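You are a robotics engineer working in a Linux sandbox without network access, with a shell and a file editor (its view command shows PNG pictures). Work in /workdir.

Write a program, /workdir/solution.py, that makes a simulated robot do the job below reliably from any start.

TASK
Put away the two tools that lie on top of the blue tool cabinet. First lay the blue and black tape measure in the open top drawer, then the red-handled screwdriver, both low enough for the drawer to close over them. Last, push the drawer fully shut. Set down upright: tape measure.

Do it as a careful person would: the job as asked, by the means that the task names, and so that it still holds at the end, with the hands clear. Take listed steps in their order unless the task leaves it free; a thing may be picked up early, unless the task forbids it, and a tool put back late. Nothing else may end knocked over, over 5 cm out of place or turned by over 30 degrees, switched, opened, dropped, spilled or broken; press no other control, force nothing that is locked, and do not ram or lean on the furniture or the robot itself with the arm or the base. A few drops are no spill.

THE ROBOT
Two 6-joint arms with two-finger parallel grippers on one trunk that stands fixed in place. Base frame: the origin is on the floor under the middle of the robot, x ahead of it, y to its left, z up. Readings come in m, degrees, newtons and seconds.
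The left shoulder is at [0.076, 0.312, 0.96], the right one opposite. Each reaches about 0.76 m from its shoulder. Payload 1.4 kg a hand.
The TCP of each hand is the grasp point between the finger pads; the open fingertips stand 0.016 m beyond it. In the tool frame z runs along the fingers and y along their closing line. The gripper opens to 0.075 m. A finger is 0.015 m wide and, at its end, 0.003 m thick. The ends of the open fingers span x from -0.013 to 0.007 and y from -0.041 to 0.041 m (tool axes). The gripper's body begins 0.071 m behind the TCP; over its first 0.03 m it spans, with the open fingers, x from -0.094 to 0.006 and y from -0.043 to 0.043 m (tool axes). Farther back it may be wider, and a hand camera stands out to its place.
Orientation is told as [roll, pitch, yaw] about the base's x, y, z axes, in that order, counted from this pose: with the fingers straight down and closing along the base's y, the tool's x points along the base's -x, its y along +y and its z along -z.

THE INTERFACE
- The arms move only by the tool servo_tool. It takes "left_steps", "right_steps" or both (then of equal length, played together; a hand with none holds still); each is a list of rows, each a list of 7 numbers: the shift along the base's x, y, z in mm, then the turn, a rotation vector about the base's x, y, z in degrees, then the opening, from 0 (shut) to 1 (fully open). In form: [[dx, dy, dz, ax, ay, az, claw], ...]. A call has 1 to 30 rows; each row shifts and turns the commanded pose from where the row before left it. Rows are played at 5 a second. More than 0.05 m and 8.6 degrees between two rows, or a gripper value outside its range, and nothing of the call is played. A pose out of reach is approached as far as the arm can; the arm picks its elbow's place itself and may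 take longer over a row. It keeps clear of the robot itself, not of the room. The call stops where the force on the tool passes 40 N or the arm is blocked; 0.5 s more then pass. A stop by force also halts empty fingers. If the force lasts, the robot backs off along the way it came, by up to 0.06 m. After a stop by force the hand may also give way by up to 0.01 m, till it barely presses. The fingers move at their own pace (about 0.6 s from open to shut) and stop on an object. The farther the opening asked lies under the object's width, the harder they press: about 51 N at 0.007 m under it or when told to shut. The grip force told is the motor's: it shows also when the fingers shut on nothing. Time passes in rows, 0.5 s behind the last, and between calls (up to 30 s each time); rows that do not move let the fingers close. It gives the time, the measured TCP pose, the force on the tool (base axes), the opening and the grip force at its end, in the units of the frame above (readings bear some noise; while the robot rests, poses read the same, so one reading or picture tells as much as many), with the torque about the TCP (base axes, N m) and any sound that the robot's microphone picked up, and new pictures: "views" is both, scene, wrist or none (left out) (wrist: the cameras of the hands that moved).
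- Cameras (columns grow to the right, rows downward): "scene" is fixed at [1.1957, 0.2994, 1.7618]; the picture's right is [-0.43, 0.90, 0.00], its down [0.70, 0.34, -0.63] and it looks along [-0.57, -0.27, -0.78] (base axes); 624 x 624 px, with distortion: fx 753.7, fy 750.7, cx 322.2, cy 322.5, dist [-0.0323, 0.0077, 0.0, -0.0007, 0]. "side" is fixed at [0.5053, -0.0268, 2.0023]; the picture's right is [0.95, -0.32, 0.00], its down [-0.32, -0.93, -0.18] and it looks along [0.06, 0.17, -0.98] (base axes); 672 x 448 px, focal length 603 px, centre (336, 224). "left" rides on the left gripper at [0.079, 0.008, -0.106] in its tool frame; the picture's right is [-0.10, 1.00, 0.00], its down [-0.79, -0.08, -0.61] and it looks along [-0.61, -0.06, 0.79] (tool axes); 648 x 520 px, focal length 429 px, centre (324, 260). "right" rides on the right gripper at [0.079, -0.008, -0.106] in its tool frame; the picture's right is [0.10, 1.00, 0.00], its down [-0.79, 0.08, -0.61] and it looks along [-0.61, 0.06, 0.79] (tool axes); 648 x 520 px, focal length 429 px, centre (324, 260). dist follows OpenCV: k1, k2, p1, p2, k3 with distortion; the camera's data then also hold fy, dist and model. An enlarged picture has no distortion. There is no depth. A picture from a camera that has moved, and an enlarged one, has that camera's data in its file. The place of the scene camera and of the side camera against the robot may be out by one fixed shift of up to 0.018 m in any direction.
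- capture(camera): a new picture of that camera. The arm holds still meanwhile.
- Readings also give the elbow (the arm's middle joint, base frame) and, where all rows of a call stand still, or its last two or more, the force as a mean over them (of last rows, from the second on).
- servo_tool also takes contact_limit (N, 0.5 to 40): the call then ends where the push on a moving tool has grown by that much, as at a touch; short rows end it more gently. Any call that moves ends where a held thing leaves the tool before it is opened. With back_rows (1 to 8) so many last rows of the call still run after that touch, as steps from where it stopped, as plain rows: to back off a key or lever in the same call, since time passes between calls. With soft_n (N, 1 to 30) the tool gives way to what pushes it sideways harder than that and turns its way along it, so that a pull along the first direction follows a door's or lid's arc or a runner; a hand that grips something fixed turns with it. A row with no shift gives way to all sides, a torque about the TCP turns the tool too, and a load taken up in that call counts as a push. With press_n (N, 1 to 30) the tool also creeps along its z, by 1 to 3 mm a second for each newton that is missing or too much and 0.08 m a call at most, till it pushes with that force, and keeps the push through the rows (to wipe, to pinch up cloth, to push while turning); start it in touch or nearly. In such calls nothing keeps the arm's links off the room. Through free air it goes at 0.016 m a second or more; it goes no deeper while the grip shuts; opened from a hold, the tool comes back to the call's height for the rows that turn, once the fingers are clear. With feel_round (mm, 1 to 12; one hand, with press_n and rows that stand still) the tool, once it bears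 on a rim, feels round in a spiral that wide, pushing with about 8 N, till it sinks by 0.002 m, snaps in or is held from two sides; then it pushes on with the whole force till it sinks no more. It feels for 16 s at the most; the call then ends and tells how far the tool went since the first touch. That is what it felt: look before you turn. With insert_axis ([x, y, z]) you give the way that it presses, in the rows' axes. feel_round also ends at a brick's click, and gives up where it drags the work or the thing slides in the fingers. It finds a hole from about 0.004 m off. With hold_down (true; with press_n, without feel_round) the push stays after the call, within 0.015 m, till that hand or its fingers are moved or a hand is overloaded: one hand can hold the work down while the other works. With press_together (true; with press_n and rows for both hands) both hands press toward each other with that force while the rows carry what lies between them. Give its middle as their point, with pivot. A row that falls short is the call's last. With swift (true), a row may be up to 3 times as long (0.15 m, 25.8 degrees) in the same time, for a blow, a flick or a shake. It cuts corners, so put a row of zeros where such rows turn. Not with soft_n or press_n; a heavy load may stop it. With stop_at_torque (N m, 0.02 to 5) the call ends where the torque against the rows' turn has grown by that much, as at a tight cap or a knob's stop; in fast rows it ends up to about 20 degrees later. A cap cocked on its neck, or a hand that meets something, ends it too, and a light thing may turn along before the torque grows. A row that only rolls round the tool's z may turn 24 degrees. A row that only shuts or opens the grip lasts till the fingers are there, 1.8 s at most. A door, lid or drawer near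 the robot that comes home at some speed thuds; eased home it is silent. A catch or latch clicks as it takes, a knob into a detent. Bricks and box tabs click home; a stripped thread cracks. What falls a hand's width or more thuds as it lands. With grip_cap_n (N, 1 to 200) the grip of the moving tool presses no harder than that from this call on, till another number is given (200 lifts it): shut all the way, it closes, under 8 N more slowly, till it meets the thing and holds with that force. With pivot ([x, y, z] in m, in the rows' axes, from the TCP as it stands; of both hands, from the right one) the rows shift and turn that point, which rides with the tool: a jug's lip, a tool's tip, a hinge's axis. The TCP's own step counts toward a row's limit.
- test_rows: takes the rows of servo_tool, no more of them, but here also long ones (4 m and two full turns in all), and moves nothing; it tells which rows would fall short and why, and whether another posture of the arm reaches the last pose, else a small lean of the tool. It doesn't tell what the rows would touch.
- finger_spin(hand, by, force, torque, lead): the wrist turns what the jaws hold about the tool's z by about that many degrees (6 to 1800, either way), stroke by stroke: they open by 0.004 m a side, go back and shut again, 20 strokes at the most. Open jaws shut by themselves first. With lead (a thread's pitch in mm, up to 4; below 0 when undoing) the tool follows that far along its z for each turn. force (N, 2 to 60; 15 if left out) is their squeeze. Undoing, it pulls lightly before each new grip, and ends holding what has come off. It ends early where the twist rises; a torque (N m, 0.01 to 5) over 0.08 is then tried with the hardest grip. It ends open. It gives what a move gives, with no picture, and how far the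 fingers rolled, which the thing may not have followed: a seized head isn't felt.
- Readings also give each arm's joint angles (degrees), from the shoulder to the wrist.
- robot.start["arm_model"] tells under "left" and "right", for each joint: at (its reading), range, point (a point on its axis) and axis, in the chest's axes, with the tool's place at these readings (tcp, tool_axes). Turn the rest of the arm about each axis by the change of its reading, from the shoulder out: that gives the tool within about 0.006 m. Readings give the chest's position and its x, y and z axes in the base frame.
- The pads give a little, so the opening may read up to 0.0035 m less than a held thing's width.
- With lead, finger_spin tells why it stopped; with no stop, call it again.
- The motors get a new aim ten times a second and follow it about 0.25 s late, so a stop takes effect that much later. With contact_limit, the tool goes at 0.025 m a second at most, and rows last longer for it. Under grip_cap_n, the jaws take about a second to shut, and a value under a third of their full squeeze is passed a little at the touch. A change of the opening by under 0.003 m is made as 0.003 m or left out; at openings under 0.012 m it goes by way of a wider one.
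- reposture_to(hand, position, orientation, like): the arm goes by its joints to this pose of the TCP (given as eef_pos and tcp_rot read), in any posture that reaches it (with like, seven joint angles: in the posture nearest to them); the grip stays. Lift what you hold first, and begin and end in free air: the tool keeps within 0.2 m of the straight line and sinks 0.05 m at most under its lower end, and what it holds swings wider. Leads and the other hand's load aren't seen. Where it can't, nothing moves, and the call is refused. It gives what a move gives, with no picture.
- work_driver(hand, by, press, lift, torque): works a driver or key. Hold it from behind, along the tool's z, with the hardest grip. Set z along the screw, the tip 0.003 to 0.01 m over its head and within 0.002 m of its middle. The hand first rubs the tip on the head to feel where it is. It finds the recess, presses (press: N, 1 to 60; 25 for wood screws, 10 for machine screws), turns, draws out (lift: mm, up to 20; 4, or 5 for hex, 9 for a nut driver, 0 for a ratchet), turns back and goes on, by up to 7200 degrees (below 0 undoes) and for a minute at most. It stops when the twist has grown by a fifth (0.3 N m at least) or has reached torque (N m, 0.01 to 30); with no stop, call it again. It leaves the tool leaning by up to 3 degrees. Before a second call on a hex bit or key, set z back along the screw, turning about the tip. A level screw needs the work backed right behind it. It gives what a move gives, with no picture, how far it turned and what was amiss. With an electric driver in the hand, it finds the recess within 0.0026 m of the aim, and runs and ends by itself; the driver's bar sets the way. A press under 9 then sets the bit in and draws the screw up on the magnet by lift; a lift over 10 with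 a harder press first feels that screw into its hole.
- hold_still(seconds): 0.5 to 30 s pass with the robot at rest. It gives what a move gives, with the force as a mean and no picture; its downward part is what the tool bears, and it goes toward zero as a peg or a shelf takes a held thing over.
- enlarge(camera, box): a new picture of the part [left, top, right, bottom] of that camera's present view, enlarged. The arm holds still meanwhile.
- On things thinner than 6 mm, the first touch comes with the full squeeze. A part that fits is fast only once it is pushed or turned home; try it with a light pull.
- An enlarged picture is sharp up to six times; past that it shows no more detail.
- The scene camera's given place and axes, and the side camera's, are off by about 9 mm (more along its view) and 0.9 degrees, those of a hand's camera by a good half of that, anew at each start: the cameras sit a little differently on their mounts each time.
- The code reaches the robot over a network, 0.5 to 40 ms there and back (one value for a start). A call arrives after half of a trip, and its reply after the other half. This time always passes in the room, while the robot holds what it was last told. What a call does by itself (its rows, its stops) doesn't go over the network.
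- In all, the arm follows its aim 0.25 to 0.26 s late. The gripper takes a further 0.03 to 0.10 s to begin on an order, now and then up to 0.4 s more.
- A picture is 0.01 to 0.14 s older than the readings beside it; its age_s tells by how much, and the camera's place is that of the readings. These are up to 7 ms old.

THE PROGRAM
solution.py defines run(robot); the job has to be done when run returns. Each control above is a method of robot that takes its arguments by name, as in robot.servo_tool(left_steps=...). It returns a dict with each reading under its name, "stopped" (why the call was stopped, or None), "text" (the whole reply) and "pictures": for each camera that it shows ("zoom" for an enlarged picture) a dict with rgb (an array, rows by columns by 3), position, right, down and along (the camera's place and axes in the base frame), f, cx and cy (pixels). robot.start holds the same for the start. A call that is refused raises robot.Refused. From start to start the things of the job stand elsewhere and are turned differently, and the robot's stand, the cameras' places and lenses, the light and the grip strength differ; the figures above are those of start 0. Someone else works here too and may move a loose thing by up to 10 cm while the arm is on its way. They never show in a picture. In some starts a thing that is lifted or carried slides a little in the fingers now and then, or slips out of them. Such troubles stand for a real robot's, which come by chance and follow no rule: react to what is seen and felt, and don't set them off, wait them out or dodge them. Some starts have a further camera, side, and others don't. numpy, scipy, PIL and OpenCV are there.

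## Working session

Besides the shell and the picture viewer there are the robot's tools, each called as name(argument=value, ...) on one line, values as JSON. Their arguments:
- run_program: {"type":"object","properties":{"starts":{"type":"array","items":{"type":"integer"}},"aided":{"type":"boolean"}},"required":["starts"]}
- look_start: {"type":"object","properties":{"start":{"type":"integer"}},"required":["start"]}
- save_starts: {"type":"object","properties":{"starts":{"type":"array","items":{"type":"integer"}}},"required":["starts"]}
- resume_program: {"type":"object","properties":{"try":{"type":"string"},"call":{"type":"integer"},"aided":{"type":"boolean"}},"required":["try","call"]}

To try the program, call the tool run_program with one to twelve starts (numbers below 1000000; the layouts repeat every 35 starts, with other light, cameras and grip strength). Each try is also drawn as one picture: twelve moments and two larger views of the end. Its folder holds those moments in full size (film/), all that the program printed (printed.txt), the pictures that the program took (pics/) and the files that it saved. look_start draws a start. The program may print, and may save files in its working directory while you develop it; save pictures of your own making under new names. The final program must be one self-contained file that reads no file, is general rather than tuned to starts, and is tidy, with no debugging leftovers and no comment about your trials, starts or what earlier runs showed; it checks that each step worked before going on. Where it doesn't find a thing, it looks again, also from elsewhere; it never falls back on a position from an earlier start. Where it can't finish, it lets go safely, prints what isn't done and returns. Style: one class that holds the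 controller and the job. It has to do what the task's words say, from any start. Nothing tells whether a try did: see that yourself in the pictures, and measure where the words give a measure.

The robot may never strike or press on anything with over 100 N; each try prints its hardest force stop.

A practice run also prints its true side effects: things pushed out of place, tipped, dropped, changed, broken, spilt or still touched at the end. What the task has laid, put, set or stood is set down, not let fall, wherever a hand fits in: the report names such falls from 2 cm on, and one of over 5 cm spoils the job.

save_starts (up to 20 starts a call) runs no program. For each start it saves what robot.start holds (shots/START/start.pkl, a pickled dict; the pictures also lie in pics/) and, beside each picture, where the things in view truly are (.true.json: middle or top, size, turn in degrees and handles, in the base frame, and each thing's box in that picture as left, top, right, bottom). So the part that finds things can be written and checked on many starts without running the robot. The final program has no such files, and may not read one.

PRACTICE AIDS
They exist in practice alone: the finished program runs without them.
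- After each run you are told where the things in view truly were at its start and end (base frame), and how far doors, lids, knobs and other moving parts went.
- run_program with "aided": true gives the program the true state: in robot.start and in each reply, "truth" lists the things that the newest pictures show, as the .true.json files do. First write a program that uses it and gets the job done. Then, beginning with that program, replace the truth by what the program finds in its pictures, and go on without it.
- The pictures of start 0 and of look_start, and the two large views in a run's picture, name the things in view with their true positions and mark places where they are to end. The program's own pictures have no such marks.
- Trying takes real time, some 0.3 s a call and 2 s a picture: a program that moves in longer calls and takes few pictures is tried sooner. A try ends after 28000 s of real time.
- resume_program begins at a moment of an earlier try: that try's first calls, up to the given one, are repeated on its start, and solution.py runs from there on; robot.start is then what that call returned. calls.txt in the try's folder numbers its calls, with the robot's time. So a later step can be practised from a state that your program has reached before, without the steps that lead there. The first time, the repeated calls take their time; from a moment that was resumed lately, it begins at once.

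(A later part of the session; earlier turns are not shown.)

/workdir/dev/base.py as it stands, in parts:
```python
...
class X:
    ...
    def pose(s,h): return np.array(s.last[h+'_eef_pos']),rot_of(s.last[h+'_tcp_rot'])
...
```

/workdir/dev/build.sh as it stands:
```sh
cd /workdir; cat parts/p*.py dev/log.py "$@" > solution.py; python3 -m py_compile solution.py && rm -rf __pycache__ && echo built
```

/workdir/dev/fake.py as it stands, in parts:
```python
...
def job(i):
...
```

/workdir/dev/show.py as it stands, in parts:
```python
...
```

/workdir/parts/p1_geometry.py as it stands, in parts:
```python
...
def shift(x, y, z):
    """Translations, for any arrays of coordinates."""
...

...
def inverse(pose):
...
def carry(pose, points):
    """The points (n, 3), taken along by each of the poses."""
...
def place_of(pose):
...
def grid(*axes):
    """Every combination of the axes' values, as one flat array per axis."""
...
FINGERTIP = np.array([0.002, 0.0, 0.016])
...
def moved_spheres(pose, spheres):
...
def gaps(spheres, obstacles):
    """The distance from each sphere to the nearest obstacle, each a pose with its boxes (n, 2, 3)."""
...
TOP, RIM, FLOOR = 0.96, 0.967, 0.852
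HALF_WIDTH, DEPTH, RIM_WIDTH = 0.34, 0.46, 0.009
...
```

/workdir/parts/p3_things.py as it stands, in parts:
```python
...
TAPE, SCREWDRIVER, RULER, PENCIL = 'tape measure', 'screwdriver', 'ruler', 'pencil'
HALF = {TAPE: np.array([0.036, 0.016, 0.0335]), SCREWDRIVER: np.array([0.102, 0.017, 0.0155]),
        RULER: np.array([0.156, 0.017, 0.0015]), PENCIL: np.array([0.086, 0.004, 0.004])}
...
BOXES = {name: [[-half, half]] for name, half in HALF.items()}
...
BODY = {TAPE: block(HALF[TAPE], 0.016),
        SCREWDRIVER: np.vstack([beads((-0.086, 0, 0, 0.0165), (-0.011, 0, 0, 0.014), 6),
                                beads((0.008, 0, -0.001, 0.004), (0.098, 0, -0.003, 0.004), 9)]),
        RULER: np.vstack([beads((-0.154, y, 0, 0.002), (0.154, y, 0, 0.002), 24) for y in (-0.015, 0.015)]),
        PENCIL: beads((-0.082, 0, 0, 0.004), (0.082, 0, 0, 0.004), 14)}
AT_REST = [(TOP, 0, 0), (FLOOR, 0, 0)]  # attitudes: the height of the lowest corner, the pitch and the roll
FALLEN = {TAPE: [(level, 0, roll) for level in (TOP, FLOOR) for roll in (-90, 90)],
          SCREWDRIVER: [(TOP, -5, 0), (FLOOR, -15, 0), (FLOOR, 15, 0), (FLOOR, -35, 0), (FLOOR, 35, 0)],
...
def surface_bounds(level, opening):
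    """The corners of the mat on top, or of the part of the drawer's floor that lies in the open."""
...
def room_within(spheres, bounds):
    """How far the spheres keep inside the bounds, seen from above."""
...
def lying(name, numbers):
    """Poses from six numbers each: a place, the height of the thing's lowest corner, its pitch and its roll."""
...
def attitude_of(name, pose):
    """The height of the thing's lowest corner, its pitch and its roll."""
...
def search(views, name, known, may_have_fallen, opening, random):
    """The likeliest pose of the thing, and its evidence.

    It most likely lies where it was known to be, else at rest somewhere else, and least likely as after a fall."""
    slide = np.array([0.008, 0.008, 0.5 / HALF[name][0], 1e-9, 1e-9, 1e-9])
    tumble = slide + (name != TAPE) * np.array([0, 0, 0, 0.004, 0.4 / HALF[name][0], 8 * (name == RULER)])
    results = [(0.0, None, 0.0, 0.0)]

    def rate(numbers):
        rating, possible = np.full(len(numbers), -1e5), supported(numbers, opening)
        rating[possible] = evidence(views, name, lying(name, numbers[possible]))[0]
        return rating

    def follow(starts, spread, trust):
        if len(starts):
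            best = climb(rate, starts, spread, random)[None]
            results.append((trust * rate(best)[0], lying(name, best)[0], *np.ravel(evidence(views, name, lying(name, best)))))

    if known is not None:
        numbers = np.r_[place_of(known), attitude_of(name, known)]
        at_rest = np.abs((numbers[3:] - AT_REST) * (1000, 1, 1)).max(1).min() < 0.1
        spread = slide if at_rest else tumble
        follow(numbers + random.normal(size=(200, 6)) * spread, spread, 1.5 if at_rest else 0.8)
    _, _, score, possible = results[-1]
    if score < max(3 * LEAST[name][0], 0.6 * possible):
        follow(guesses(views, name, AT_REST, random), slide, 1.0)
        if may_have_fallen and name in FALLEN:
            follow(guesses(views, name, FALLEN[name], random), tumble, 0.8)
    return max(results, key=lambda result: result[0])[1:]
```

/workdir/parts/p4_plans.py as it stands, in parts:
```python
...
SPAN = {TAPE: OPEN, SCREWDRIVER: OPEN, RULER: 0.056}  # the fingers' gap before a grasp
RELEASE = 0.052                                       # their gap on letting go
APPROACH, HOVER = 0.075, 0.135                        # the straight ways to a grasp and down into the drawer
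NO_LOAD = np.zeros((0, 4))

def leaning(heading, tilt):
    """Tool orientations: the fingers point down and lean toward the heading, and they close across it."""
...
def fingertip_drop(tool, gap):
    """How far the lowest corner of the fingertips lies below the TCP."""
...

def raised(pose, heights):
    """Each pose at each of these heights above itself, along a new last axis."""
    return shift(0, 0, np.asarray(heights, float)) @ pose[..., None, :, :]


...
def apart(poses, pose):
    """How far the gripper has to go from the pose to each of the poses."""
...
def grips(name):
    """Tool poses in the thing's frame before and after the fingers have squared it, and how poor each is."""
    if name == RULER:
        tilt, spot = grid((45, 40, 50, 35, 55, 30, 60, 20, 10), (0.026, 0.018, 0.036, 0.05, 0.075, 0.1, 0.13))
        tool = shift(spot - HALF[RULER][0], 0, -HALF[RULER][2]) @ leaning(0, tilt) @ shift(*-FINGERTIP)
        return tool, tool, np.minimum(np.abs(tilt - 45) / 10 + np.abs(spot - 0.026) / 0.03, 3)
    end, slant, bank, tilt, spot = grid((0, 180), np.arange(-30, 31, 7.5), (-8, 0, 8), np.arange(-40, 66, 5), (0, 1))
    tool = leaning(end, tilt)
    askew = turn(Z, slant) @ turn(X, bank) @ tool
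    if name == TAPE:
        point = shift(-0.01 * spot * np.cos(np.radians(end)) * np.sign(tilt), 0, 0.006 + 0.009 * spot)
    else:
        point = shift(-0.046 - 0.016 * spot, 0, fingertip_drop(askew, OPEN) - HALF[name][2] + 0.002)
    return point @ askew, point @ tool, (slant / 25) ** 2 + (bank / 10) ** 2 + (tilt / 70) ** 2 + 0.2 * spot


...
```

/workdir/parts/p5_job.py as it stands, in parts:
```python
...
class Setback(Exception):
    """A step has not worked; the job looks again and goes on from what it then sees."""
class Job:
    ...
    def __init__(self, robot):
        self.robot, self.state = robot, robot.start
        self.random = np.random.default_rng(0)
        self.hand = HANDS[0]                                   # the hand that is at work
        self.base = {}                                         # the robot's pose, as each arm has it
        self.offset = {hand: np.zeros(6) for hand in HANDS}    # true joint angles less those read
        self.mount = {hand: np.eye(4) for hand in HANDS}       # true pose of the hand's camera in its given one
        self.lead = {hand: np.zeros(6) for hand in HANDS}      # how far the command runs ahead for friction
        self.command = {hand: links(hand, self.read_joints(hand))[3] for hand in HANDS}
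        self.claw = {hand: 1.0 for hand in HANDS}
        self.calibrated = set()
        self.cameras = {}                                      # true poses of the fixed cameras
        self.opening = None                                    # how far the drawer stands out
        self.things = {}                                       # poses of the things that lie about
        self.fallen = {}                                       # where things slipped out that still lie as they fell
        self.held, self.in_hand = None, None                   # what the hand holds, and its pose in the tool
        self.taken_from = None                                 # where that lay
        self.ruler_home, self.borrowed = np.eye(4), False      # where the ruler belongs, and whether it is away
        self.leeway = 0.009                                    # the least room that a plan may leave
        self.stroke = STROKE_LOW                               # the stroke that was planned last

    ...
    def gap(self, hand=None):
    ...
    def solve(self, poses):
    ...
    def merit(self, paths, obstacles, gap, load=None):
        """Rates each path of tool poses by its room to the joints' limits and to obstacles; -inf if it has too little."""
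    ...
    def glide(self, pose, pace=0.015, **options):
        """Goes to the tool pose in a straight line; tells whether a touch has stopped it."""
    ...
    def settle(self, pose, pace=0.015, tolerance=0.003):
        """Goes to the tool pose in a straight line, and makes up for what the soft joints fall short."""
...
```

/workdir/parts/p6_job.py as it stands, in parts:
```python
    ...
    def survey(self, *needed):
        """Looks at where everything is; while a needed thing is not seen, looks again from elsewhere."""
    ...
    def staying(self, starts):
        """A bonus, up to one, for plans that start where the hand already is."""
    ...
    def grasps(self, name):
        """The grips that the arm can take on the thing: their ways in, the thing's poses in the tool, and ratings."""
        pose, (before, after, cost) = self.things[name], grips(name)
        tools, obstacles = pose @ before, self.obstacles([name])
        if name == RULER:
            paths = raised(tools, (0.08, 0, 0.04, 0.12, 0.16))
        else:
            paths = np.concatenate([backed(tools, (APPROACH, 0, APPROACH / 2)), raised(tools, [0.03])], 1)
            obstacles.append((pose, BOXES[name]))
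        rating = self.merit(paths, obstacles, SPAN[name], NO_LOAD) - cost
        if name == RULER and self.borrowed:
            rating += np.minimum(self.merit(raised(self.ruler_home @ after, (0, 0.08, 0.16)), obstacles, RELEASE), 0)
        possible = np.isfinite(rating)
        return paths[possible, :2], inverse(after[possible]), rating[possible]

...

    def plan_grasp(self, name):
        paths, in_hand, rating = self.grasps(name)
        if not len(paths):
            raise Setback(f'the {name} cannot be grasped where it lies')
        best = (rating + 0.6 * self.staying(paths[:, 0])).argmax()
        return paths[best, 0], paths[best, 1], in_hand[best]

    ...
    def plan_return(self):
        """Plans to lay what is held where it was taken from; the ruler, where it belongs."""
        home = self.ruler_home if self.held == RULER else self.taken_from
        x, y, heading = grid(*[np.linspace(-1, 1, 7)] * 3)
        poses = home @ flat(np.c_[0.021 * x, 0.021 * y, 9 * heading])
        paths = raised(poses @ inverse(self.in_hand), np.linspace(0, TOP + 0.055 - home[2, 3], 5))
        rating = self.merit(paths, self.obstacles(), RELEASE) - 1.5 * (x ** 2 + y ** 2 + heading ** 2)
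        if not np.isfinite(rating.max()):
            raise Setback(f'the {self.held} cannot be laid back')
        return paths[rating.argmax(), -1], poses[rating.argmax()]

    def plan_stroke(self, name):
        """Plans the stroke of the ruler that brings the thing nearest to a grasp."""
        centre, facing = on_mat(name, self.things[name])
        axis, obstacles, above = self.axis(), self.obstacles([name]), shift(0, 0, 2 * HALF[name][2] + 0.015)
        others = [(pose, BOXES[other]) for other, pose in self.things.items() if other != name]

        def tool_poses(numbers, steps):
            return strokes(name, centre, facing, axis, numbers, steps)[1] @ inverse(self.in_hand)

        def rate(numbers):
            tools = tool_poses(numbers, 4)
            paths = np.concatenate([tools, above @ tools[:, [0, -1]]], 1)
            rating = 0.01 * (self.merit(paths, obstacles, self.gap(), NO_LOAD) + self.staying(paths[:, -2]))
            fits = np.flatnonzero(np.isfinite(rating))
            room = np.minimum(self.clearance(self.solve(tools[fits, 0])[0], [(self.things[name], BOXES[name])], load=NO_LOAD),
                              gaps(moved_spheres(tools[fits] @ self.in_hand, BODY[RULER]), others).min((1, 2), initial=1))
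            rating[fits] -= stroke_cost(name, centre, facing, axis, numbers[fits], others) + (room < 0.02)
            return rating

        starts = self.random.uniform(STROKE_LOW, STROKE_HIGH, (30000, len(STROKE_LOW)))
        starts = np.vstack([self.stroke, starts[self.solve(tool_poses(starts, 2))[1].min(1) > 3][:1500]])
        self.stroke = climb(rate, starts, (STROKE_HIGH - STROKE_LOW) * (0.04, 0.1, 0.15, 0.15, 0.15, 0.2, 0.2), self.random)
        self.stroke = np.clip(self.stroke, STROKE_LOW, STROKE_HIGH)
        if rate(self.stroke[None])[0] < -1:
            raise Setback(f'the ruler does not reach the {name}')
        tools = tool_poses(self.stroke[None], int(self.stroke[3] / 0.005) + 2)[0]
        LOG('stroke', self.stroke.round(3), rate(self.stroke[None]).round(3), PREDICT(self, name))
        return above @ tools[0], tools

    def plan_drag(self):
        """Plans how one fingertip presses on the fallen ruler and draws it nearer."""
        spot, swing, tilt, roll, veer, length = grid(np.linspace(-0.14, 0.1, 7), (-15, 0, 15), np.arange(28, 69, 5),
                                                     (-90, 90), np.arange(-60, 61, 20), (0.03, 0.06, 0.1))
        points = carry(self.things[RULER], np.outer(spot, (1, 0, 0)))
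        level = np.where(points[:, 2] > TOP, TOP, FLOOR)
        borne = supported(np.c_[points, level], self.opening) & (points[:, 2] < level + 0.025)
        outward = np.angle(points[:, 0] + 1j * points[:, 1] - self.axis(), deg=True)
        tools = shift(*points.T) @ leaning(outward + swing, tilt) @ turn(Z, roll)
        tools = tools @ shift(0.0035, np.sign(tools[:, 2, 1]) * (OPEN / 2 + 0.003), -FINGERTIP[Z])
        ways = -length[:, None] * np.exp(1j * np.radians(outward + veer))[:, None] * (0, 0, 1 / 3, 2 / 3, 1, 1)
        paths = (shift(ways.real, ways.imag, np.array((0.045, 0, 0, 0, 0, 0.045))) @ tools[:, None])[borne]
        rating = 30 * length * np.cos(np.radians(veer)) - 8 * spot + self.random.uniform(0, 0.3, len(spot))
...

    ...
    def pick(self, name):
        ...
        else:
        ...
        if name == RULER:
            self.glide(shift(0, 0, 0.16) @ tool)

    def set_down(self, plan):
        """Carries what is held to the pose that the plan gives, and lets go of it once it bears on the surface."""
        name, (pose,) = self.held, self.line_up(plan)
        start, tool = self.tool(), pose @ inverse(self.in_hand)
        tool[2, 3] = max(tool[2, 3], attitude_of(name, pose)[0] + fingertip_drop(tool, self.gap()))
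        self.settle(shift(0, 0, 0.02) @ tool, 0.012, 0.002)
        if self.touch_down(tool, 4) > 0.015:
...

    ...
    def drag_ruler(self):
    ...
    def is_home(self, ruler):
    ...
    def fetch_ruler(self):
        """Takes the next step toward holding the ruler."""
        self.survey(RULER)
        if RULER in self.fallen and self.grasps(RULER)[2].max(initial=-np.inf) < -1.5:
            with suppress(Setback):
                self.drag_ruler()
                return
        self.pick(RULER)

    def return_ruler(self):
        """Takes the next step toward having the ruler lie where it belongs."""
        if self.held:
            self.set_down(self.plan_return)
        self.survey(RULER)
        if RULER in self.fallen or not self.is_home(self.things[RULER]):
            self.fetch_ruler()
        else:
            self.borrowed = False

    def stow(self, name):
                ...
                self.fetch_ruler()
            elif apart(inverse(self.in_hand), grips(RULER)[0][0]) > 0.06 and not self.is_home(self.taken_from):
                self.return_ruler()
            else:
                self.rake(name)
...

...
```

View /workdir/start0/pics/000_scene.png

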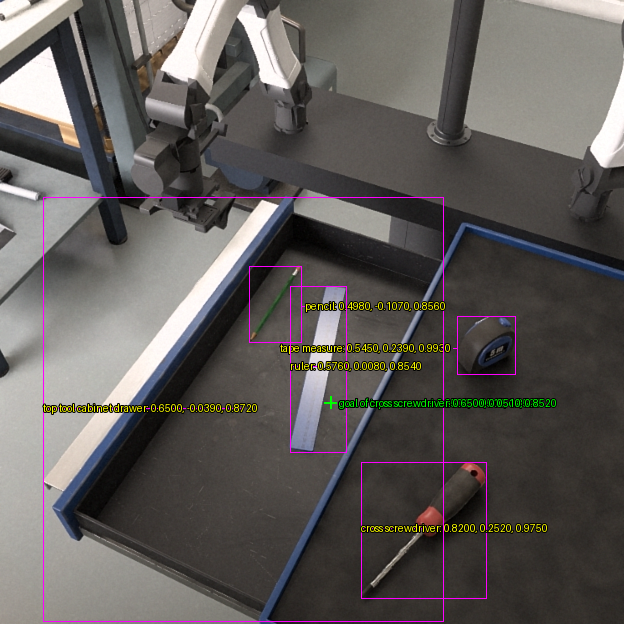

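```bash
cd /workdir && cp -r parts /tmp/parts_ctx4 && python3 - <<'E'
import re
def sub(f,a,b):
    s=open(f).read(); assert s.count(a)==1,(f,a,s.count(a)); open(f,'w').write(s.replace(a,b))
p3,p4,p5,p6=['parts/'+n for n in ('p3_things.py','p4_plans.py','p5_job.py','p6_job.py')]
sub(p3,"FALLEN = {TAPE","SEATED = (TOP, 1.6, 0)                  # that of the ruler with its near end across the rim\nFALLEN = {TAPE")
sub(p3,"(numbers[3:] - AT_REST) *","(numbers[3:] - [*AT_REST, SEATED]) *")
sub(p4,"""        tilt, spot = grid((45, 40, 50, 35, 55, 30, 60, 20, 10), (0.026, 0.018, 0.036, 0.05, 0.075, 0.1, 0.13))
        tool = shift(spot - HALF[RULER][0], 0, -HALF[RULER][2]) @ leaning(0, tilt) @ shift(*-FINGERTIP)
        return tool, tool, np.minimum(np.abs(tilt - 45) / 10 + np.abs(spot - 0.026) / 0.03, 3)
""","""        tilt, spot, depth = grid((45, 40, 50, 35, 55, 30, 60, 20, 10), (0.024, 0.036, 0.05, 0.075, 0.1, 0.13), (BITE, 0))
        tool = shift(spot - HALF[RULER][0], 0, -HALF[RULER][2] - depth) @ leaning(0, tilt) @ shift(*-FINGERTIP)
        return tool, tool, np.minimum(np.abs(tilt - 45) / 5 + np.abs(spot - 0.024) / 0.03, 3) + 3 * (depth == 0)
""")
sub(p4,"NO_LOAD = ","BITE = 0.012                                          # how far the fingertips pass the ruler in a firm grip\nNO_LOAD = ")
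sub(p4,"def raised(",'''def bite(in_hand):
    """How far the fingertips reach beyond the lower face of the ruler, given its pose in the tool."""
    return -carry(inverse(in_hand), [FINGERTIP])[0, 2] - HALF[RULER][2]


def raised(''')
sub(p5,"        self.leeway =","        self.firm = False                                      # whether it lies deep enough in the fingers for raking\n        self.leeway =")
sub(p6,"""            paths = raised(tools, (0.08, 0, 0.04, 0.12, 0.16))
""","""            paths = raised(tools, (0.08, 0, 0.04, max(TOP + 0.05 - pose[2, 3], 0.06)))
            x, y, z = carry(tools, [FINGERTIP])[:, 0].T
            cost = np.where(z > np.where((np.abs(x) < HALF_WIDTH) & (y > 0), TOP, FLOOR) - 0.005, cost, np.inf)
""")
sub(p6,"""        if name == RULER and self.borrowed:
            rating += np.minimum(self.merit(raised(self.ruler_home @ after, (0, 0.08, 0.16)), obstacles, RELEASE), 0)
""","")
sub(p6,"    def plan_stroke(self, name):",'''    def plan_seat(self):
        """Plans to lay the ruler on the top with its near end out over the rim, where the fingers can take it deeper."""
        along, inward, slant, overhang = grid(np.arange(0.04, 0.97, 0.03), (0, 90, 180), np.arange(-50, 51, 10), (0.055, 0.075))
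        x = np.where(inward == 90, 2 * along - 1, np.sign(inward - 90)) * HALF_WIDTH
        heading = np.radians(inward + slant)
        middle = x + 1j * (inward != 90) * along * DEPTH + (HALF[RULER][0] - overhang) * np.exp(1j * heading)
        poses = lying(RULER, np.c_[middle.real, middle.imag, inward + slant, np.tile(SEATED, (len(x), 1))])
        spheres, obstacles = moved_spheres(poses, BODY[RULER]), self.obstacles()
        room = gaps(spheres, [(pose, BOXES[name]) for name, pose in self.things.items()]).min(-1)
        far_half = room_within(spheres[:, BODY[RULER][:, 0] > 0], surface_bounds(TOP, 0))
        paths = raised(poses @ inverse(self.in_hand), (0.07, 0.035, 0))
        rating = (self.merit(paths, obstacles, SPAN[RULER], NO_LOAD) + 0.6 * self.staying(paths[:, 0])
                  + self.merit(raised(poses @ grips(RULER)[0][0], (0, 0.08)), obstacles, SPAN[RULER], NO_LOAD)
                  + 30 * np.minimum(room, 0.05) - (slant / 45) ** 2 - 10 * overhang)
        rating[np.minimum(room, far_half) < 0.015] = -np.inf
        if not np.isfinite(rating.max()):
            raise Setback('there is no place to lay the ruler across the rim')
        return paths[rating.argmax(), 0], poses[rating.argmax()]

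    def plan_stroke(self, name):''')
sub(p6,"np.linspace(-0.14, 0.1, 7)","np.linspace(-0.11, 0.1, 8)")
sub(p6,"""        if name == RULER:
            self.settle(shift(0, 0, 0.018) @ tool, tolerance=0.002)""","""        self.firm = name != RULER or bite(in_hand) > BITE / 2
        if not self.firm:
            self.settle(shift(0, 0, 0.018) @ tool, tolerance=0.002)""")
sub(p6,"""            self.glide(shift(0, 0, 0.16) @ tool)
""","""            self.glide(shift(0, 0, max(TOP + 0.05 - self.taken_from[2, 3], 0.06)) @ tool)
""")
sub(p6,"""        if RULER in self.fallen and self.grasps(RULER)[2].max(initial=-np.inf) < -1.5:
            with suppress(Setback):
                self.drag_ruler()
                return
        self.pick(RULER)
""","""        if self.borrowed and not len(self.grasps(RULER)[0]):
            self.drag_ruler()
        else:
            self.pick(RULER)

    def regrip(self):
        self.set_down(self.plan_seat)
        self.fetch_ruler()
""")
sub(p6,"""        if self.held:
            self.set_down(self.plan_return)
        self.survey(RULER)
""","""        if self.held:
            try:
                self.plan_return()
            except Setback:
                self.regrip()
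            self.set_down(self.plan_return)
        self.survey(RULER)
""")
sub(p6,"""            elif apart(inverse(self.in_hand), grips(RULER)[0][0]) > 0.06 and not self.is_home(self.taken_from):
                self.return_ruler()
""","""            elif not self.firm or apart(inverse(self.in_hand), grips(RULER)[0][0]) > 0.05:
                self.regrip()
""")
E
cat > dev/t_seat.py <<'E'
exec(open('dev/fake.py').read())
import time,sys
for i in range(20):
    j=job(i); t0=time.time()
    T,H,r=j.grasps(RULER); j.in_hand=H[r.argmax()]; r0=r.max()
    home=j.things.pop(RULER); j.held=RULER; j.state=dict(j.state); j.state[j.hand+'_finger_gap']=.033
    try:
        st,p=j.plan_seat()
        j.held=None; j.things[RULER]=p
        T,H,r=j.grasps(RULER); k=r.argmax(); j.in_hand=H[k]; j.held=RULER; del j.things[RULER]; j.ruler_home=home
        try: _,q=j.plan_return(); ret=(place_of(inverse(home)@q)).round(3)
        except Setback: ret='NO RETURN'
        print(i,j.hand,round(r0,1),place_of(p).round(2),'bite',round(bite(H[k]),3),round(r[k],1),round(apart(inverse(H[k]),grips(RULER)[0][0]),3),j.solve(T[k,1])[0].round(),ret,round(time.time()-t0,1))
    except Setback as e: print(i,e)
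E
export OMP_NUM_THREADS=1 OPENBLAS_NUM_THREADS=1; python3 dev/t_seat.py
```

```text
0 left -0.7 [-0.24  0.24  0.  ] bite 0.012 2.9 0.0 [-29. -41. 141.  41.  70. -22.] [-0.007  0.     0.   ] 0.1
1 left -1.0 [-0.1   0.08 70.  ] bite 0.012 3.0 0.0 [-41.   6. 105.  55. 131.  69.] [0. 0. 0.] 0.1
2 right -0.8 [  0.07   0.08 110.  ] bite 0.012 3.0 0.0 [  0.  23.  84.  56. 130.  64.] NO RETURN 0.1
3 left -0.7 [-0.24  0.18  0.  ] bite 0.012 2.9 0.0 [-76.   8. 102.  57.  48. -71.] [-0.007  0.     0.   ] 0.1
4 left -0.7 [-0.24  0.18  0.  ] bite 0.012 2.9 0.0 [-27. -42. 141.  41.  72. -21.] [-0.007  0.     0.   ] 0.1
5 left -0.7 [-0.26  0.23 10.  ] bite 0.012 3.0 0.0 [-18.  23.  85.  42.  57. -44.] [-0.007  0.     0.   ] 0.1
6 left -0.7 [-0.26  0.31 20.  ] bite 0.012 3.0 0.0 [-80.  15.  96.  44.  54. -51.] [-0.007  0.     0.   ] 0.1
7 left -0.7 [-0.24  0.31  0.  ] bite 0.012 2.9 0.0 [-56. -17. 127.  42.  55. -47.] [-0.007  0.     0.   ] 0.1
8 left -0.7 [-0.29  0.1  90.  ] bite 0.012 2.9 0.0 [ 13.  18.  92.  44. 126.  49.] [-0.007  0.     0.   ] 0.1
9 left -0.7 [-0.24  0.18  0.  ] bite 0.012 2.9 0.0 [-27. -42. 141.  41.  72. -21.] [-0.007  0.     0.   ] 0.1
10 left -0.7 [-0.29  0.1  90.  ] bite 0.012 2.9 0.0 [ 13.  18.  92.  44. 126.  49.] [-0.007  0.     0.   ] 0.1
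11 left -0.7 [-0.29  0.1  90.  ] bite 0.012 2.9 0.0 [ 13.  18.  92.  44. 126.  49.] [-0.007  0.     0.   ] 0.1
12 left -0.7 [-0.29  0.1  90.  ] bite 0.012 2.9 0.0 [ 13.  18.  92.  44. 126.  49.] [-0.007  0.     0.   ] 0.1
13 left -1.0 [-0.26  0.06 20.  ] bite 0.012 3.0 0.0 [-123.  -50.  141.   62.   54.  -49.] [0. 0. 0.] 0.1
14 left -0.7 [-0.24  0.2   0.  ] bite 0.012 2.9 0.0 [-16.  28.  76.  51.  53. -53.] [-0.007  0.     0.   ] 0.1
15 left -0.7 [-0.29  0.1  90.  ] bite 0.012 2.9 0.0 [ 13.  18.  92.  44. 126.  49.] [-0.007  0.     0.   ] 0.1
16 left -0.7 [-0.24  0.05  0.  ] bite 0.012 2.9 0.0 [-67. -23. 130.  53.  51. -59.] [-0.007  0.     0.   ] 0.1
17 left -0.7 [-0.29  0.1  90.  ] bite 0.012 2.9 0.0 [ 13.  18.  92.  44. 126.  49.] [-0.007  0.     0.   ] 0.1
18 left -0.7 [-0.26  0.24 10.  ] bite 0.012 3.0 0.0 [-19.  26.  81.  44.  56. -44.] [-0.007  0.     0.   ] 0.1
19 left -0.7 [-0.24  0.05  0.  ] bite 0.012 2.9 0.0 [ -2.  -1. 114.  34.  60. -38.] [-0.007  0.     0.   ] 0.1
```

```bash
cd /workdir && cat > dev/ed.py <<'E'
def sub(f,a,b):
    f={'1':'p1_geometry','2':'p2_vision','3':'p3_things','4':'p4_plans','5':'p5_job','6':'p6_job'}.get(str(f),f)
    f='/workdir/parts/%s.py'%f if f[0]=='p' else f
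    s=open(f).read(); assert s.count(a)==1,(f,a,s.count(a)); open(f,'w').write(s.replace(a,b))
E
python3 - <<'E'
exec(open('dev/ed.py').read())
sub(6,"    def plan_grasp(self, name):",'''    def placing(self, poses):
        """Tool poses that put what is held at these poses, or just above them where the fingertips would lie lower."""
        tools = poses @ inverse(self.in_hand)
        level = poses[..., 2, 3] - np.abs(poses[..., 2, :3]) @ HALF[self.held]
        tools[..., 2, 3] = np.maximum(tools[..., 2, 3], level + fingertip_drop(tools, self.gap()))
        return tools

    def plan_grasp(self, name):''')
sub(6,"paths = raised(poses @ inverse(self.in_hand), np.linspace(0, TOP + 0.055 - home[2, 3], 5))","paths = raised(self.placing(poses), np.linspace(0, TOP + 0.055 - home[2, 3], 5))")
sub(6,"paths = raised(poses @ inverse(self.in_hand), (0.07, 0.035, 0))","paths = raised(self.placing(poses), (0.07, 0.035, 0))")
sub(6,"""        start, tool = self.tool(), pose @ inverse(self.in_hand)
        tool[2, 3] = max(tool[2, 3], attitude_of(name, pose)[0] + fingertip_drop(tool, self.gap()))
""","""        start, tool = self.tool(), self.placing(pose)
""")
E
export OMP_NUM_THREADS=1 OPENBLAS_NUM_THREADS=1; python3 dev/t_seat.py | sed -n 1,4p; bash dev/build.sh
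```

```text
0 left -0.7 [-0.24  0.24  0.  ] bite 0.012 2.9 0.0 [-29. -41. 141.  41.  70. -22.] [ 0.  0. -3.] 0.1
1 left -1.0 [-0.1   0.08 70.  ] bite 0.012 3.0 0.0 [-41.   6. 105.  55. 131.  69.] [0. 0. 0.] 0.1
2 right -0.8 [  0.07   0.08 110.  ] bite 0.012 3.0 0.0 [  0.  23.  84.  56. 130.  64.] [-0.  0. -3.] 0.1
3 left -0.7 [-0.24  0.18  0.  ] bite 0.012 2.9 0.0 [-76.   8. 102.  57.  48. -71.] [ 0.  0. -3.] 0.1
built
```

run_program(starts=[14,17,12], aided=true)

```text
start 14: the program ran to its end; ended at 331 s after 229 calls; force stops 0; side effects: none; picture: runs/018_start14/film.png
truly, at the start (base frame, m): tape measure middle [0.57, 0.16, 0.993], turned 45.0 degrees; top tool cabinet drawer inside top [0.602, -0.105, 0.852], turned -45.0 degrees; cross screwdriver middle [0.757, -0.021, 0.975], turned -48.0 degrees; top tool cabinet drawer middle [0.538, -0.169, 0.872], slid to 0.3 (shut 0.0, open 0.375); pencil middle [0.383, -0.11, 0.856], turned -45.0 degrees; hex key middle [0.552, 0.091, 0.855], turned -40.0 degrees; ruler middle [0.519, -0.083, 0.854], turned -29.0 degrees
truly, at the end (base frame, m): tape measure middle [0.675, 0.257, 0.886], turned -44.0 degrees; cross screwdriver middle [0.653, 0.152, 0.868], turned -24.0 degrees; top tool cabinet drawer middle [0.75, 0.043, 0.872], slid to -0.0 (shut 0.0, open 0.375); pencil middle [0.596, 0.104, 0.856], turned -45.0 degrees; ruler middle [0.735, 0.133, 0.854], turned -30.0 degrees; second tool cabinet drawer middle [0.75, 0.043, 0.779], slid to 0.0 (shut 0.0, open 0.375); third tool cabinet drawer middle [0.75, 0.043, 0.685], slid to 0.0 (shut 0.0, open 0.375); hex key middle [0.765, 0.303, 0.855], turned -40.0 degrees
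truly, parts that move: top tool cabinet drawer slides from 0 (shut) to 375 (open) mm: 300 at the start, -0 to 300.1 on the way, -0 at the end; second tool cabinet drawer slides from 0 (shut) to 375 (open) mm: 0 at the start, 0 to 0 on the way, 0 at the end; third tool cabinet drawer slides from 0 (shut) to 375 (open) mm: 0 at the start, 0 to 0 on the way, 0 at the end; fourth tool cabinet drawer slides from 0 (shut) to 375 (open) mm: 0 at the start, 0 to 0 on the way, 0 at the end
Both tools are in the drawer, and it is shut.

start 17: the program ran to its end; ended at 578 s after 423 calls; force stops 0; side effects: none; picture: runs/018_start17/film.png
truly, at the start (base frame, m): tape measure middle [0.817, 0.306, 0.993], turned -131.0 degrees; top tool cabinet drawer inside top [0.672, 0.036, 0.852], turned -45.0 degrees; cross screwdriver middle [0.918, 0.112, 0.975], turned -43.0 degrees; top tool cabinet drawer middle [0.609, -0.027, 0.872], slid to 0.3 (shut 0.0, open 0.375); pencil middle [0.454, 0.032, 0.856], turned -45.0 degrees; hex key middle [0.623, 0.232, 0.855], turned -40.0 degrees; ruler middle [0.59, 0.058, 0.854], turned -29.0 degrees
truly, at the end (base frame, m): tape measure middle [0.734, 0.414, 0.886], turned 145.0 degrees; cross screwdriver middle [0.787, 0.233, 0.867], turned -34.0 degrees; top tool cabinet drawer middle [0.821, 0.185, 0.872], slid to -0.0 (shut 0.0, open 0.375); pencil middle [0.668, 0.246, 0.856], turned -45.0 degrees; second tool cabinet drawer middle [0.821, 0.185, 0.779], slid to 0.0 (shut 0.0, open 0.375); ruler middle [0.808, 0.281, 0.854], turned -33.0 degrees; third tool cabinet drawer middle [0.821, 0.185, 0.685], slid to 0.0 (shut 0.0, open 0.375); hex key middle [0.836, 0.445, 0.855], turned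 -40.0 degrees
truly, parts that move: top tool cabinet drawer slides from 0 (shut) to 375 (open) mm: 300 at the start, -0 to 300 on the way, -0 at the end; third tool cabinet drawer slides from 0 (shut) to 375 (open) mm: 0 at the start, 0 to 0 on the way, 0 at the end; fourth tool cabinet drawer slides from 0 (shut) to 375 (open) mm: 0 at the start, 0 to 0 on the way, 0 at the end; second tool cabinet drawer slides from 0 (shut) to 375 (open) mm: 0 at the start, 0 to 0 on the way, 0 at the end
Both tools are in the drawer, and it is shut.

start 12: the program ran to its end; ended at 369 s after 290 calls; force stops 0; side effects: tape measure was dropped, not set down; tape measure was let fall 7 cm into its place; picture: runs/018_start12/film.png
truly, at the start (base frame, m): tape measure middle [0.798, 0.334, 0.993], turned -39.0 degrees; top tool cabinet drawer inside top [0.672, 0.036, 0.852], turned -45.0 degrees; cross screwdriver middle [0.899, 0.205, 0.975], turned 7.0 degrees; top tool cabinet drawer middle [0.609, -0.027, 0.872], slid to 0.3 (shut 0.0, open 0.375); pencil middle [0.454, 0.032, 0.856], turned -45.0 degrees; hex key middle [0.623, 0.232, 0.855], turned -40.0 degrees; ruler middle [0.59, 0.058, 0.854], turned -29.0 degrees
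truly, at the end (base frame, m): tape measure middle [0.516, 0.011, 0.886], turned -45.0 degrees; top tool cabinet drawer inside top [0.673, 0.036, 0.852], turned -45.0 degrees; cross screwdriver middle [0.899, 0.205, 0.975], turned 7.0 degrees; top tool cabinet drawer middle [0.609, -0.027, 0.872], slid to 0.2999 (shut 0.0, open 0.375); ruler middle [0.595, 0.054, 0.854], turned -32.0 degrees; pencil middle [0.454, 0.032, 0.856], turned -45.0 degrees; hex key middle [0.623, 0.232, 0.855], turned -40.0 degrees; second tool cabinet drawer middle [0.821, 0.185, 0.779], slid to 0.0 (shut 0.0, open 0.375)
truly, parts that move: top tool cabinet drawer slides from 0 (shut) to 375 (open) mm: 300 at the start, 299.9 to 300 on the way, 299.9 at the end; second tool cabinet drawer slides from 0 (shut) to 375 (open) mm: 0 at the start, 0 to 0 on the way, 0 at the end; third tool cabinet drawer slides from 0 (shut) to 375 (open) mm: 0 at the start, 0 to 0 on the way, 0 at the end; fourth tool cabinet drawer slides from 0 (shut) to 375 (open) mm: 0 at the start, 0 to 0 on the way, 0 at the end
Trying again, as the ruler has slipped out of the fingers.
Trying again, as the ruler has slipped out of the fingers.
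Trying again, as something is in the way of the tape measure.
Trying again, as something is in the way of the tape measure.
Trying again, as something is in the way of the tape measure.
Trying again, as something is in the way of the tape measure.
Trying again, as something is in the way of the tape measure.
Stopped, as something is in the way of the tape measure. Not done: put the tape measure away, put the screwdriver away, shut the drawer.
```

```bash
cd /workdir && python3 dev/show.py 018_start12 0 | cut -c1-190 | head -120
```

```text
runs/018_start12
cabinet 428 0.3010000000000002 [(0.86), (0.98)]
adjust [0.93 0.98 0.97 0.96 0.99 0.99 0.97] [0.5 -0.3 0.4 -13.6 -9.3 2.4 -0.1 0.2 0. -1.4 -0.4 5. -0.3 0. -0.1 -0.1 -3.8 -8.1 0.6]
spot ruler True 5193 0.62 [-0.076 -0.122 15.209 0.852 0. 0.] TRUE [-0.074 -0.123 0.854] yaw 16 tilt 0 foot 0.8520 | err mm [-2. 2. -0.] yaw -1
spot tape measure True 1008 0.81 [-0.121 0.219 -0.28 0.96 -0. 0.] TRUE [-0.122 0.219 0.993] yaw 6 tilt 1 foot 0.9600 | err mm [1. 0. 1.] yaw -6
spot screwdriver True 1649 0.69 [0.042 0.198 50.737 0.96 0. -0.] TRUE [0.041 0.199 0.975] yaw 52 tilt 0 foot 0.9600 | err mm [1. -1. 0.] yaw -1
stow tape measure False -inf
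spot tape measure True 1002 0.81 [-0.121 0.219 -0.432 0.96 0. 0.] TRUE [-0.122 0.219 0.993] yaw 6 tilt 1 foot 0.9600 | err mm [1. 0. 1.] yaw -6
spot screwdriver True 1642 0.69 [0.041 0.198 50.346 0.96 0. 0.] TRUE [0.041 0.199 0.975] yaw 52 tilt 0 foot 0.9600 | err mm [0. -1. 0.] yaw -2
spot tape measure True 551 0.71 [-0.123 0.217 9.235 0.96 -0. 0.] TRUE [-0.122 0.219 0.993] yaw 6 tilt 1 foot 0.9600 | err mm [-1. -1. 1.] yaw 3
spot screwdriver True 1402 0.71 [0.042 0.198 50.632 0.96 0. 0.] TRUE [0.041 0.199 0.975] yaw 52 tilt 0 foot 0.9600 | err mm [1. -1. 0.] yaw -1
touch False 0.0003 [1.4 2.1]
picked ruler TRUE [-0.074 -0.123 0.854] yaw 15 tilt 0 foot 0.8520 | err mm [6. 3. 3.] yaw 0
 play 9 tcp [-0.2072 -0.159 0.9925] err [-0. 1.7 -28.7] F [-0.3, -0.4, 0.1] gap 0.0 57s stopped in row 7 (left hand): the held thing left the tool; the commanded pose is now the measured one
SETBACK the ruler has slipped out of the fingers
spot tape measure True 552 0.71 [-0.123 0.217 9.049 0.96 -0. 0.] TRUE [-0.122 0.219 0.993] yaw 6 tilt 1 foot 0.9600 | err mm [-1. -1. 1.] yaw 3
spot screwdriver True 1521 0.61 [0.042 0.198 50.519 0.96 0. 0.] TRUE [0.041 0.199 0.975] yaw 52 tilt 0 foot 0.9600 | err mm [1. -1. 1.] yaw -1
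stow tape measure False -inf
spot tape measure True 553 0.71 [-0.123 0.217 8.835 0.96 -0. 0.] TRUE [-0.122 0.219 0.993] yaw 6 tilt 1 foot 0.9600 | err mm [-1. -1. 1.] yaw 3
spot screwdriver True 1525 0.61 [0.042 0.198 50.401 0.96 0. 0.] TRUE [0.041 0.199 0.975] yaw 52 tilt 0 foot 0.9600 | err mm [0. -1. 1.] yaw -2
spot tape measure True 550 0.71 [-0.123 0.217 8.965 0.96 -0. 0.] TRUE [-0.122 0.219 0.993] yaw 6 tilt 1 foot 0.9600 | err mm [-1. -1. 1.] yaw 3
spot screwdriver True 1512 0.72 [0.042 0.198 50.614 0.96 0. 0.] TRUE [0.041 0.199 0.975] yaw 52 tilt 0 foot 0.9600 | err mm [1. -1. 1.] yaw -1
touch False -0.0005 [2.7 0.4]
picked ruler TRUE [-0.092 -0.13 0.854] yaw 18 tilt 0 foot 0.8520 | err mm [4. 2. 4.] yaw 0
 play 9 tcp [-0.2151 -0.1703 1.0183] err [0. 0.4 -2.9] F [0.5, 1.1, 0.2] gap 0.0 76s stopped in row 9 (left hand): the held thing left the tool; the commanded pose is now the measured one
SETBACK the ruler has slipped out of the fingers
spot tape measure True 551 0.71 [-0.123 0.218 8.301 0.96 0. 0.] TRUE [-0.122 0.219 0.993] yaw 6 tilt 1 foot 0.9600 | err mm [-1. -1. 1.] yaw 2
spot screwdriver True 1788 0.72 [0.042 0.198 50.674 0.96 0. 0.] TRUE [0.041 0.199 0.975] yaw 52 tilt 0 foot 0.9600 | err mm [1. -1. 1.] yaw -1
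stow tape measure False -inf
spot tape measure True 551 0.71 [-0.123 0.217 8.779 0.96 -0. 0.] TRUE [-0.122 0.219 0.993] yaw 6 tilt 1 foot 0.9600 | err mm [-1. -1. 1.] yaw 3
spot screwdriver True 1793 0.73 [0.042 0.198 50.459 0.96 0. 0.] TRUE [0.041 0.199 0.975] yaw 52 tilt 0 foot 0.9600 | err mm [1. -1. 1.] yaw -2
spot tape measure True 551 0.71 [-0.123 0.217 9.018 0.96 -0. 0.] TRUE [-0.122 0.219 0.993] yaw 6 tilt 1 foot 0.9600 | err mm [-1. -1. 1.] yaw 3
spot screwdriver True 1361 0.58 [0.042 0.198 51.025 0.96 0. -0.] TRUE [0.041 0.199 0.975] yaw 52 tilt 0 foot 0.9600 | err mm [1. -1. 1.] yaw -1
touch True -0.0 [1.9 0.9]
picked ruler TRUE [-0.112 -0.134 0.854] yaw 17 tilt 0 foot 0.8520 | err mm [5. 1. 1.] yaw 0
inspect 5610 [0.46 0.67] [0.6 -0.2 1. 5.2 0.7 5.2] TRUE [-0.115 -0.135 1.003] yaw 17 tilt 1 foot 0.9980 | err mm [4. 2. -4.] yaw -1
spot tape measure True 553 0.71 [-0.123 0.217 8.963 0.96 -0. 0.] TRUE [-0.122 0.219 0.993] yaw 6 tilt 1 foot 0.9600 | err mm [-1. -2. 1.] yaw 3
spot screwdriver True 1747 0.71 [0.041 0.198 50.669 0.96 0. -0.] TRUE [0.041 0.199 0.975] yaw 52 tilt 0 foot 0.9600 | err mm [0. -1. 1.] yaw -1
stow tape measure False -inf
inspect 5346 [0.6 0.65] [-0.1 0.2 -0.1 -0.1 0. -1.3] TRUE [-0.262 0.048 1.039] yaw 0 tilt 3 foot 1.0310 | err mm [3. -1. -3.] yaw 0
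spot tape measure True 985 0.76 [-0.119 0.219 1.49 0.96 -0. -0.] TRUE [-0.122 0.219 0.993] yaw 6 tilt 1 foot 0.9600 | err mm [3. 0. 0.] yaw -5
spot screwdriver True 1397 0.62 [0.041 0.198 50.079 0.96 -0. -0.] TRUE [0.041 0.199 0.975] yaw 52 tilt 0 foot 0.9600 | err mm [0. -1. 1.] yaw -2
touch True 0.0154 [-1. -0.3]
touch True 0.0129 [-0.7 -1.5]
touch True 0.008 [-1.4 -1.]
touch True 0.0024 [0.3 -1.2]
spot tape measure True 977 0.75 [-0.121 0.218 1.628 0.96 -0. -0.] TRUE [-0.122 0.219 0.993] yaw 6 tilt 1 foot 0.9600 | err mm [1. -1. 0.] yaw -4
spot screwdriver True 1319 0.62 [0.041 0.198 49.909 0.96 0. -0.] TRUE [0.041 0.199 0.975] yaw 52 tilt 0 foot 0.9600 | err mm [0. -1. 1.] yaw -2
spot tape measure True 863 0.71 [-0.118 0.219 1.347 0.96 -0. -0.] TRUE [-0.122 0.219 0.993] yaw 6 tilt 1 foot 0.9600 | err mm [3. 0. 0.] yaw -5
spot screwdriver True 1274 0.7 [0.042 0.198 50.585 0.96 -0. -0.] TRUE [0.041 0.199 0.975] yaw 52 tilt 0 foot 0.9600 | err mm [1. -1. 1.] yaw -1
picked ruler TRUE [-0.264 0.046 0.968] yaw 0 tilt 3 foot 0.9600 | err mm [0. -1. -3.] yaw 0
inspect 4924 [0.59 0.64] [-0.1 -0.2 -0.1 -0.5 0.2 1.7] TRUE [-0.264 0.048 1.029] yaw 1 tilt 3 foot 1.0190 | err mm [3. -2. -4.] yaw -1
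spot tape measure True 819 0.69 [-0.118 0.219 1.356 0.96 -0. -0.] TRUE [-0.122 0.219 0.993] yaw 6 tilt 1 foot 0.9600 | err mm [3. 0. 0.] yaw -5
spot screwdriver True 1383 0.65 [0.042 0.198 51.018 0.96 -0. -0.] TRUE [0.041 0.199 0.975] yaw 52 tilt 0 foot 0.9600 | err mm [1. -1. 1.] yaw -1
stow tape measure False -inf
stroke [-57.358 0.025 2.198 0.15 -19.285 8.644 14.87] [-0.022] predict (-0.132 0.087 13) (-0.139 0.086 10)
inspect 3078 [-0.14 0.51] [0.3 4.3 -2.4 3.5 1. -4.] TRUE [-0.237 0.296 1.071] yaw -5 tilt 76 foot 1.0270 | err mm [-1. -0. 8.] yaw -1
spot tape measure True 570 0.74 [-0.119 0.22 -0.236 0.96 -0. -0.] TRUE [-0.122 0.219 0.993] yaw 6 tilt 1 foot 0.9600 | err mm [3. 1. 0.] yaw -6
spot screwdriver True 1430 0.83 [0.041 0.198 50.674 0.96 -0. -0.] TRUE [0.041 0.199 0.975] yaw 52 tilt 0 foot 0.9600 | err mm [0. -1. 1.] yaw -1
stroke [-57.805 0.032 3.159 0.15 -23.999 8.245 12.888] [-0.008] predict (-0.124 0.086 14) (-0.135 0.084 15)
at stroke TRUE [-0.223 0.282 1.003] yaw -9 tilt 81 foot 0.9600 | err mm [-5. 3. 7.] yaw -2
inspect 2392 [0.16 0.58] [1.1 4.1 -0.1 -9.1 -1. -1.] TRUE [-0.261 0.104 1.068] yaw 13 tilt 80 foot 1.0210 | err mm [2. -2. 0.] yaw 1
spot tape measure True 536 0.76 [-0.136 0.103 14.572 0.96 0. -0.] TRUE [-0.135 0.102 0.993] yaw 17 tilt 1 foot 0.9600 | err mm [-1. 1. 0.] yaw -2
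spot screwdriver True 1389 0.64 [0.042 0.198 50.653 0.96 -0. -0.] TRUE [0.041 0.199 0.975] yaw 52 tilt 0 foot 0.9600 | err mm [1. -1. 1.] yaw -1
stow tape measure False 0.47
stroke [46.501 0.056 9.619 0.15 19.382 5.169 25.137] [0.053] predict (-0.251 0.086 17) (-0.251 0.086 18)
inspect 4739 [-0.08 0.52] [0.1 3.3 -0.2 2.4 2. 2.3] TRUE [-0.068 0.002 1.065] yaw 85 tilt 62 foot 1.0310 | err mm [-3. 1. -4.] yaw 0
spot tape measure True 703 0.82 [-0.133 0.1 20.38 0.96 0. 0.] TRUE [-0.135 0.102 0.993] yaw 17 tilt 1 foot 0.9600 | err mm [2. -2. 1.] yaw 3
spot screwdriver True 1729 0.66 [0.045 0.196 49.971 0.96 -0. -0.] TRUE [0.041 0.199 0.975] yaw 52 tilt 0 foot 0.9600 | err mm [4. -3. 1.] yaw -2
stroke [48.757 0.055 -14.832 0.15 -16.362 4.471 24.803] [0.057] predict (-0.266 0.115 73) (-0.267 0.110 73)
at stroke TRUE [-0.069 -0.002 0.99] yaw 89 tilt 62 foot 0.9630 | err mm [-3. 2. -3.] yaw 1
inspect 4461 [0.44 0.58] [0. 0. -0.3 -1.3 -0. -2.7] TRUE [-0.236 0.036 1.068] yaw 75 tilt 62 foot 1.0400 | err mm [-5. 1. -3.] yaw 0
spot tape measure True 692 0.78 [-0.256 0.118 62.689 0.96 -0. 0.] TRUE [-0.258 0.118 0.993] yaw 66 tilt 1 foot 0.9600 | err mm [2. 0. 0.] yaw -3
spot screwdriver True 1655 0.66 [0.042 0.198 50.683 0.96 0. -0.] TRUE [0.041 0.199 0.975] yaw 52 tilt 0 foot 0.9600 | err mm [1. -1. 1.] yaw -1
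stow tape measure False 2.11
inspect 6156 [0.5 0.54] [0.3 -0. 0.3 2.9 1. 2.2] TRUE [-0.071 -0.125 1.026] yaw 12 tilt 4 foot 1.0190 | err mm [0. 3. 1.] yaw -0
spot tape measure True 554 0.87 [-0.261 0.117 67.538 0.96 -0. -0.] TRUE [-0.258 0.118 0.993] yaw 66 tilt 1 foot 0.9600 | err mm [-3. -1. 0.] yaw 2
spot screwdriver True 1639 0.65 [0.042 0.198 50.226 0.96 -0. -0.] TRUE [0.041 0.199 0.975] yaw 52 tilt 0 foot 0.9600 | err mm [1. -1. 1.] yaw -2
touch False -0.0004 [4.3 0.9]
spot tape measure True 554 0.87 [-0.261 0.117 67.586 0.96 -0. -0.] TRUE [-0.258 0.118 0.993] yaw 66 tilt 1 foot 0.9600 | err mm [-3. -1. 0.] yaw 2
spot screwdriver True 1607 0.64 [0.041 0.198 50.056 0.96 -0. -0.] TRUE [0.041 0.199 0.975] yaw 52 tilt 0 foot 0.9600 | err mm [0. -1. 1.] yaw -2
spot tape measure True 554 0.87 [-0.261 0.117 67.712 0.96 -0. -0.] TRUE [-0.258 0.118 0.993] yaw 66 tilt 1 foot 0.9600 | err mm [-3. -0. 0.] yaw 2
spot screwdriver True 1640 0.66 [0.041 0.198 49.585 0.96 -0. -0.] TRUE [0.041 0.199 0.975] yaw 52 tilt 0 foot 0.9600 | err mm [-0. -1. 1.] yaw -2
stow tape measure False 2.11
spot tape measure True 523 0.66 [-0.255 0.121 65.431 0.96 -0. -0.] TRUE [-0.258 0.118 0.993] yaw 66 tilt 1 foot 0.9600 | err mm [3. 3. 0.] yaw -1
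spot screwdriver True 1897 0.68 [0.042 0.198 50.172 0.96 -0. -0.] TRUE [0.041 0.199 0.975] yaw 52 tilt 0 foot 0.9600 | err mm [1. -1. 0.] yaw -2
picked tape measure TRUE [-0.255 0.118 0.994] yaw 64 tilt 0 foot 0.9600 | err mm [1. 5. 2.] yaw 1
spot screwdriver True 1376 0.83 [0.042 0.198 50.669 0.96 -0. -0.] TRUE [0.041 0.199 0.975] yaw 52 tilt 0 foot 0.9600 | err mm [1. -1. 0.] yaw -1
touch True 0.0279 [6.5 0.7]
touch True 0.0285 [6.3 0.6]
touch True 0.0281 [6.1 0.5]
touch True 0.0288 [6.5 0.7]
SETBACK something is in the way of the tape measure
spot screwdriver True 1378 0.83 [0.042 0.198 50.651 0.96 -0. -0.] TRUE [0.041 0.199 0.975] yaw 52 tilt 0 foot 0.9600 | err mm [1. -1. 0.] yaw -1
touch True 0.0286 [3.3 -1.3]
touch True 0.0288 [4.1 -0.]
touch True 0.0281 [3.9 -1.1]
touch True 0.0287 [3.3 -2.2]
SETBACK something is in the way of the tape measure
spot screwdriver True 1377 0.83 [0.042 0.198 50.682 0.96 -0. -0.] TRUE [0.041 0.199 0.975] yaw 52 tilt 0 foot 0.9600 | err mm [1. -1. 0.] yaw -1
touch True 0.0312 [15.9 3.2]
touch True 0.0311 [16.3 1.9]
touch True 0.0311 [16.3 1.9]
touch True 0.031 [16.5 1.9]
SETBACK something is in the way of the tape measure
spot screwdriver True 1377 0.83 [0.042 0.198 50.627 0.96 -0. -0.] TRUE [0.041 0.199 0.975] yaw 52 tilt 0 foot 0.9600 | err mm [1. -1. 0.] yaw -1
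touch True 0.0308 [13.4 1.3]
touch True 0.0307 [13.3 2.3]
touch True 0.0301 [14.1 3.]
touch True 0.0304 [14.4 3.]
SETBACK something is in the way of the tape measure
spot screwdriver True 1375 0.83 [0.042 0.198 50.685 0.96 -0. -0.] TRUE [0.041 0.199 0.975] yaw 52 tilt 0 foot 0.9600 | err mm [1. -1. 0.] yaw -1
touch True 0.0286 [4. 0.2]
touch True 0.0287 [4.6 0.]
touch True 0.0276 [2.5 -0.6]
touch True 0.0268 [1.5 -0.8]
SETBACK something is in the way of the tape measure
spot screwdriver True 1384 0.83 [0.042 0.198 50.741 0.96 -0. -0.] TRUE [0.041 0.199 0.975] yaw 52 tilt 0 foot 0.9600 | err mm [1. -1. 0.] yaw -1
touch True 0.0306 [14. 3.1]
touch True 0.0302 [13.9 3.]
```

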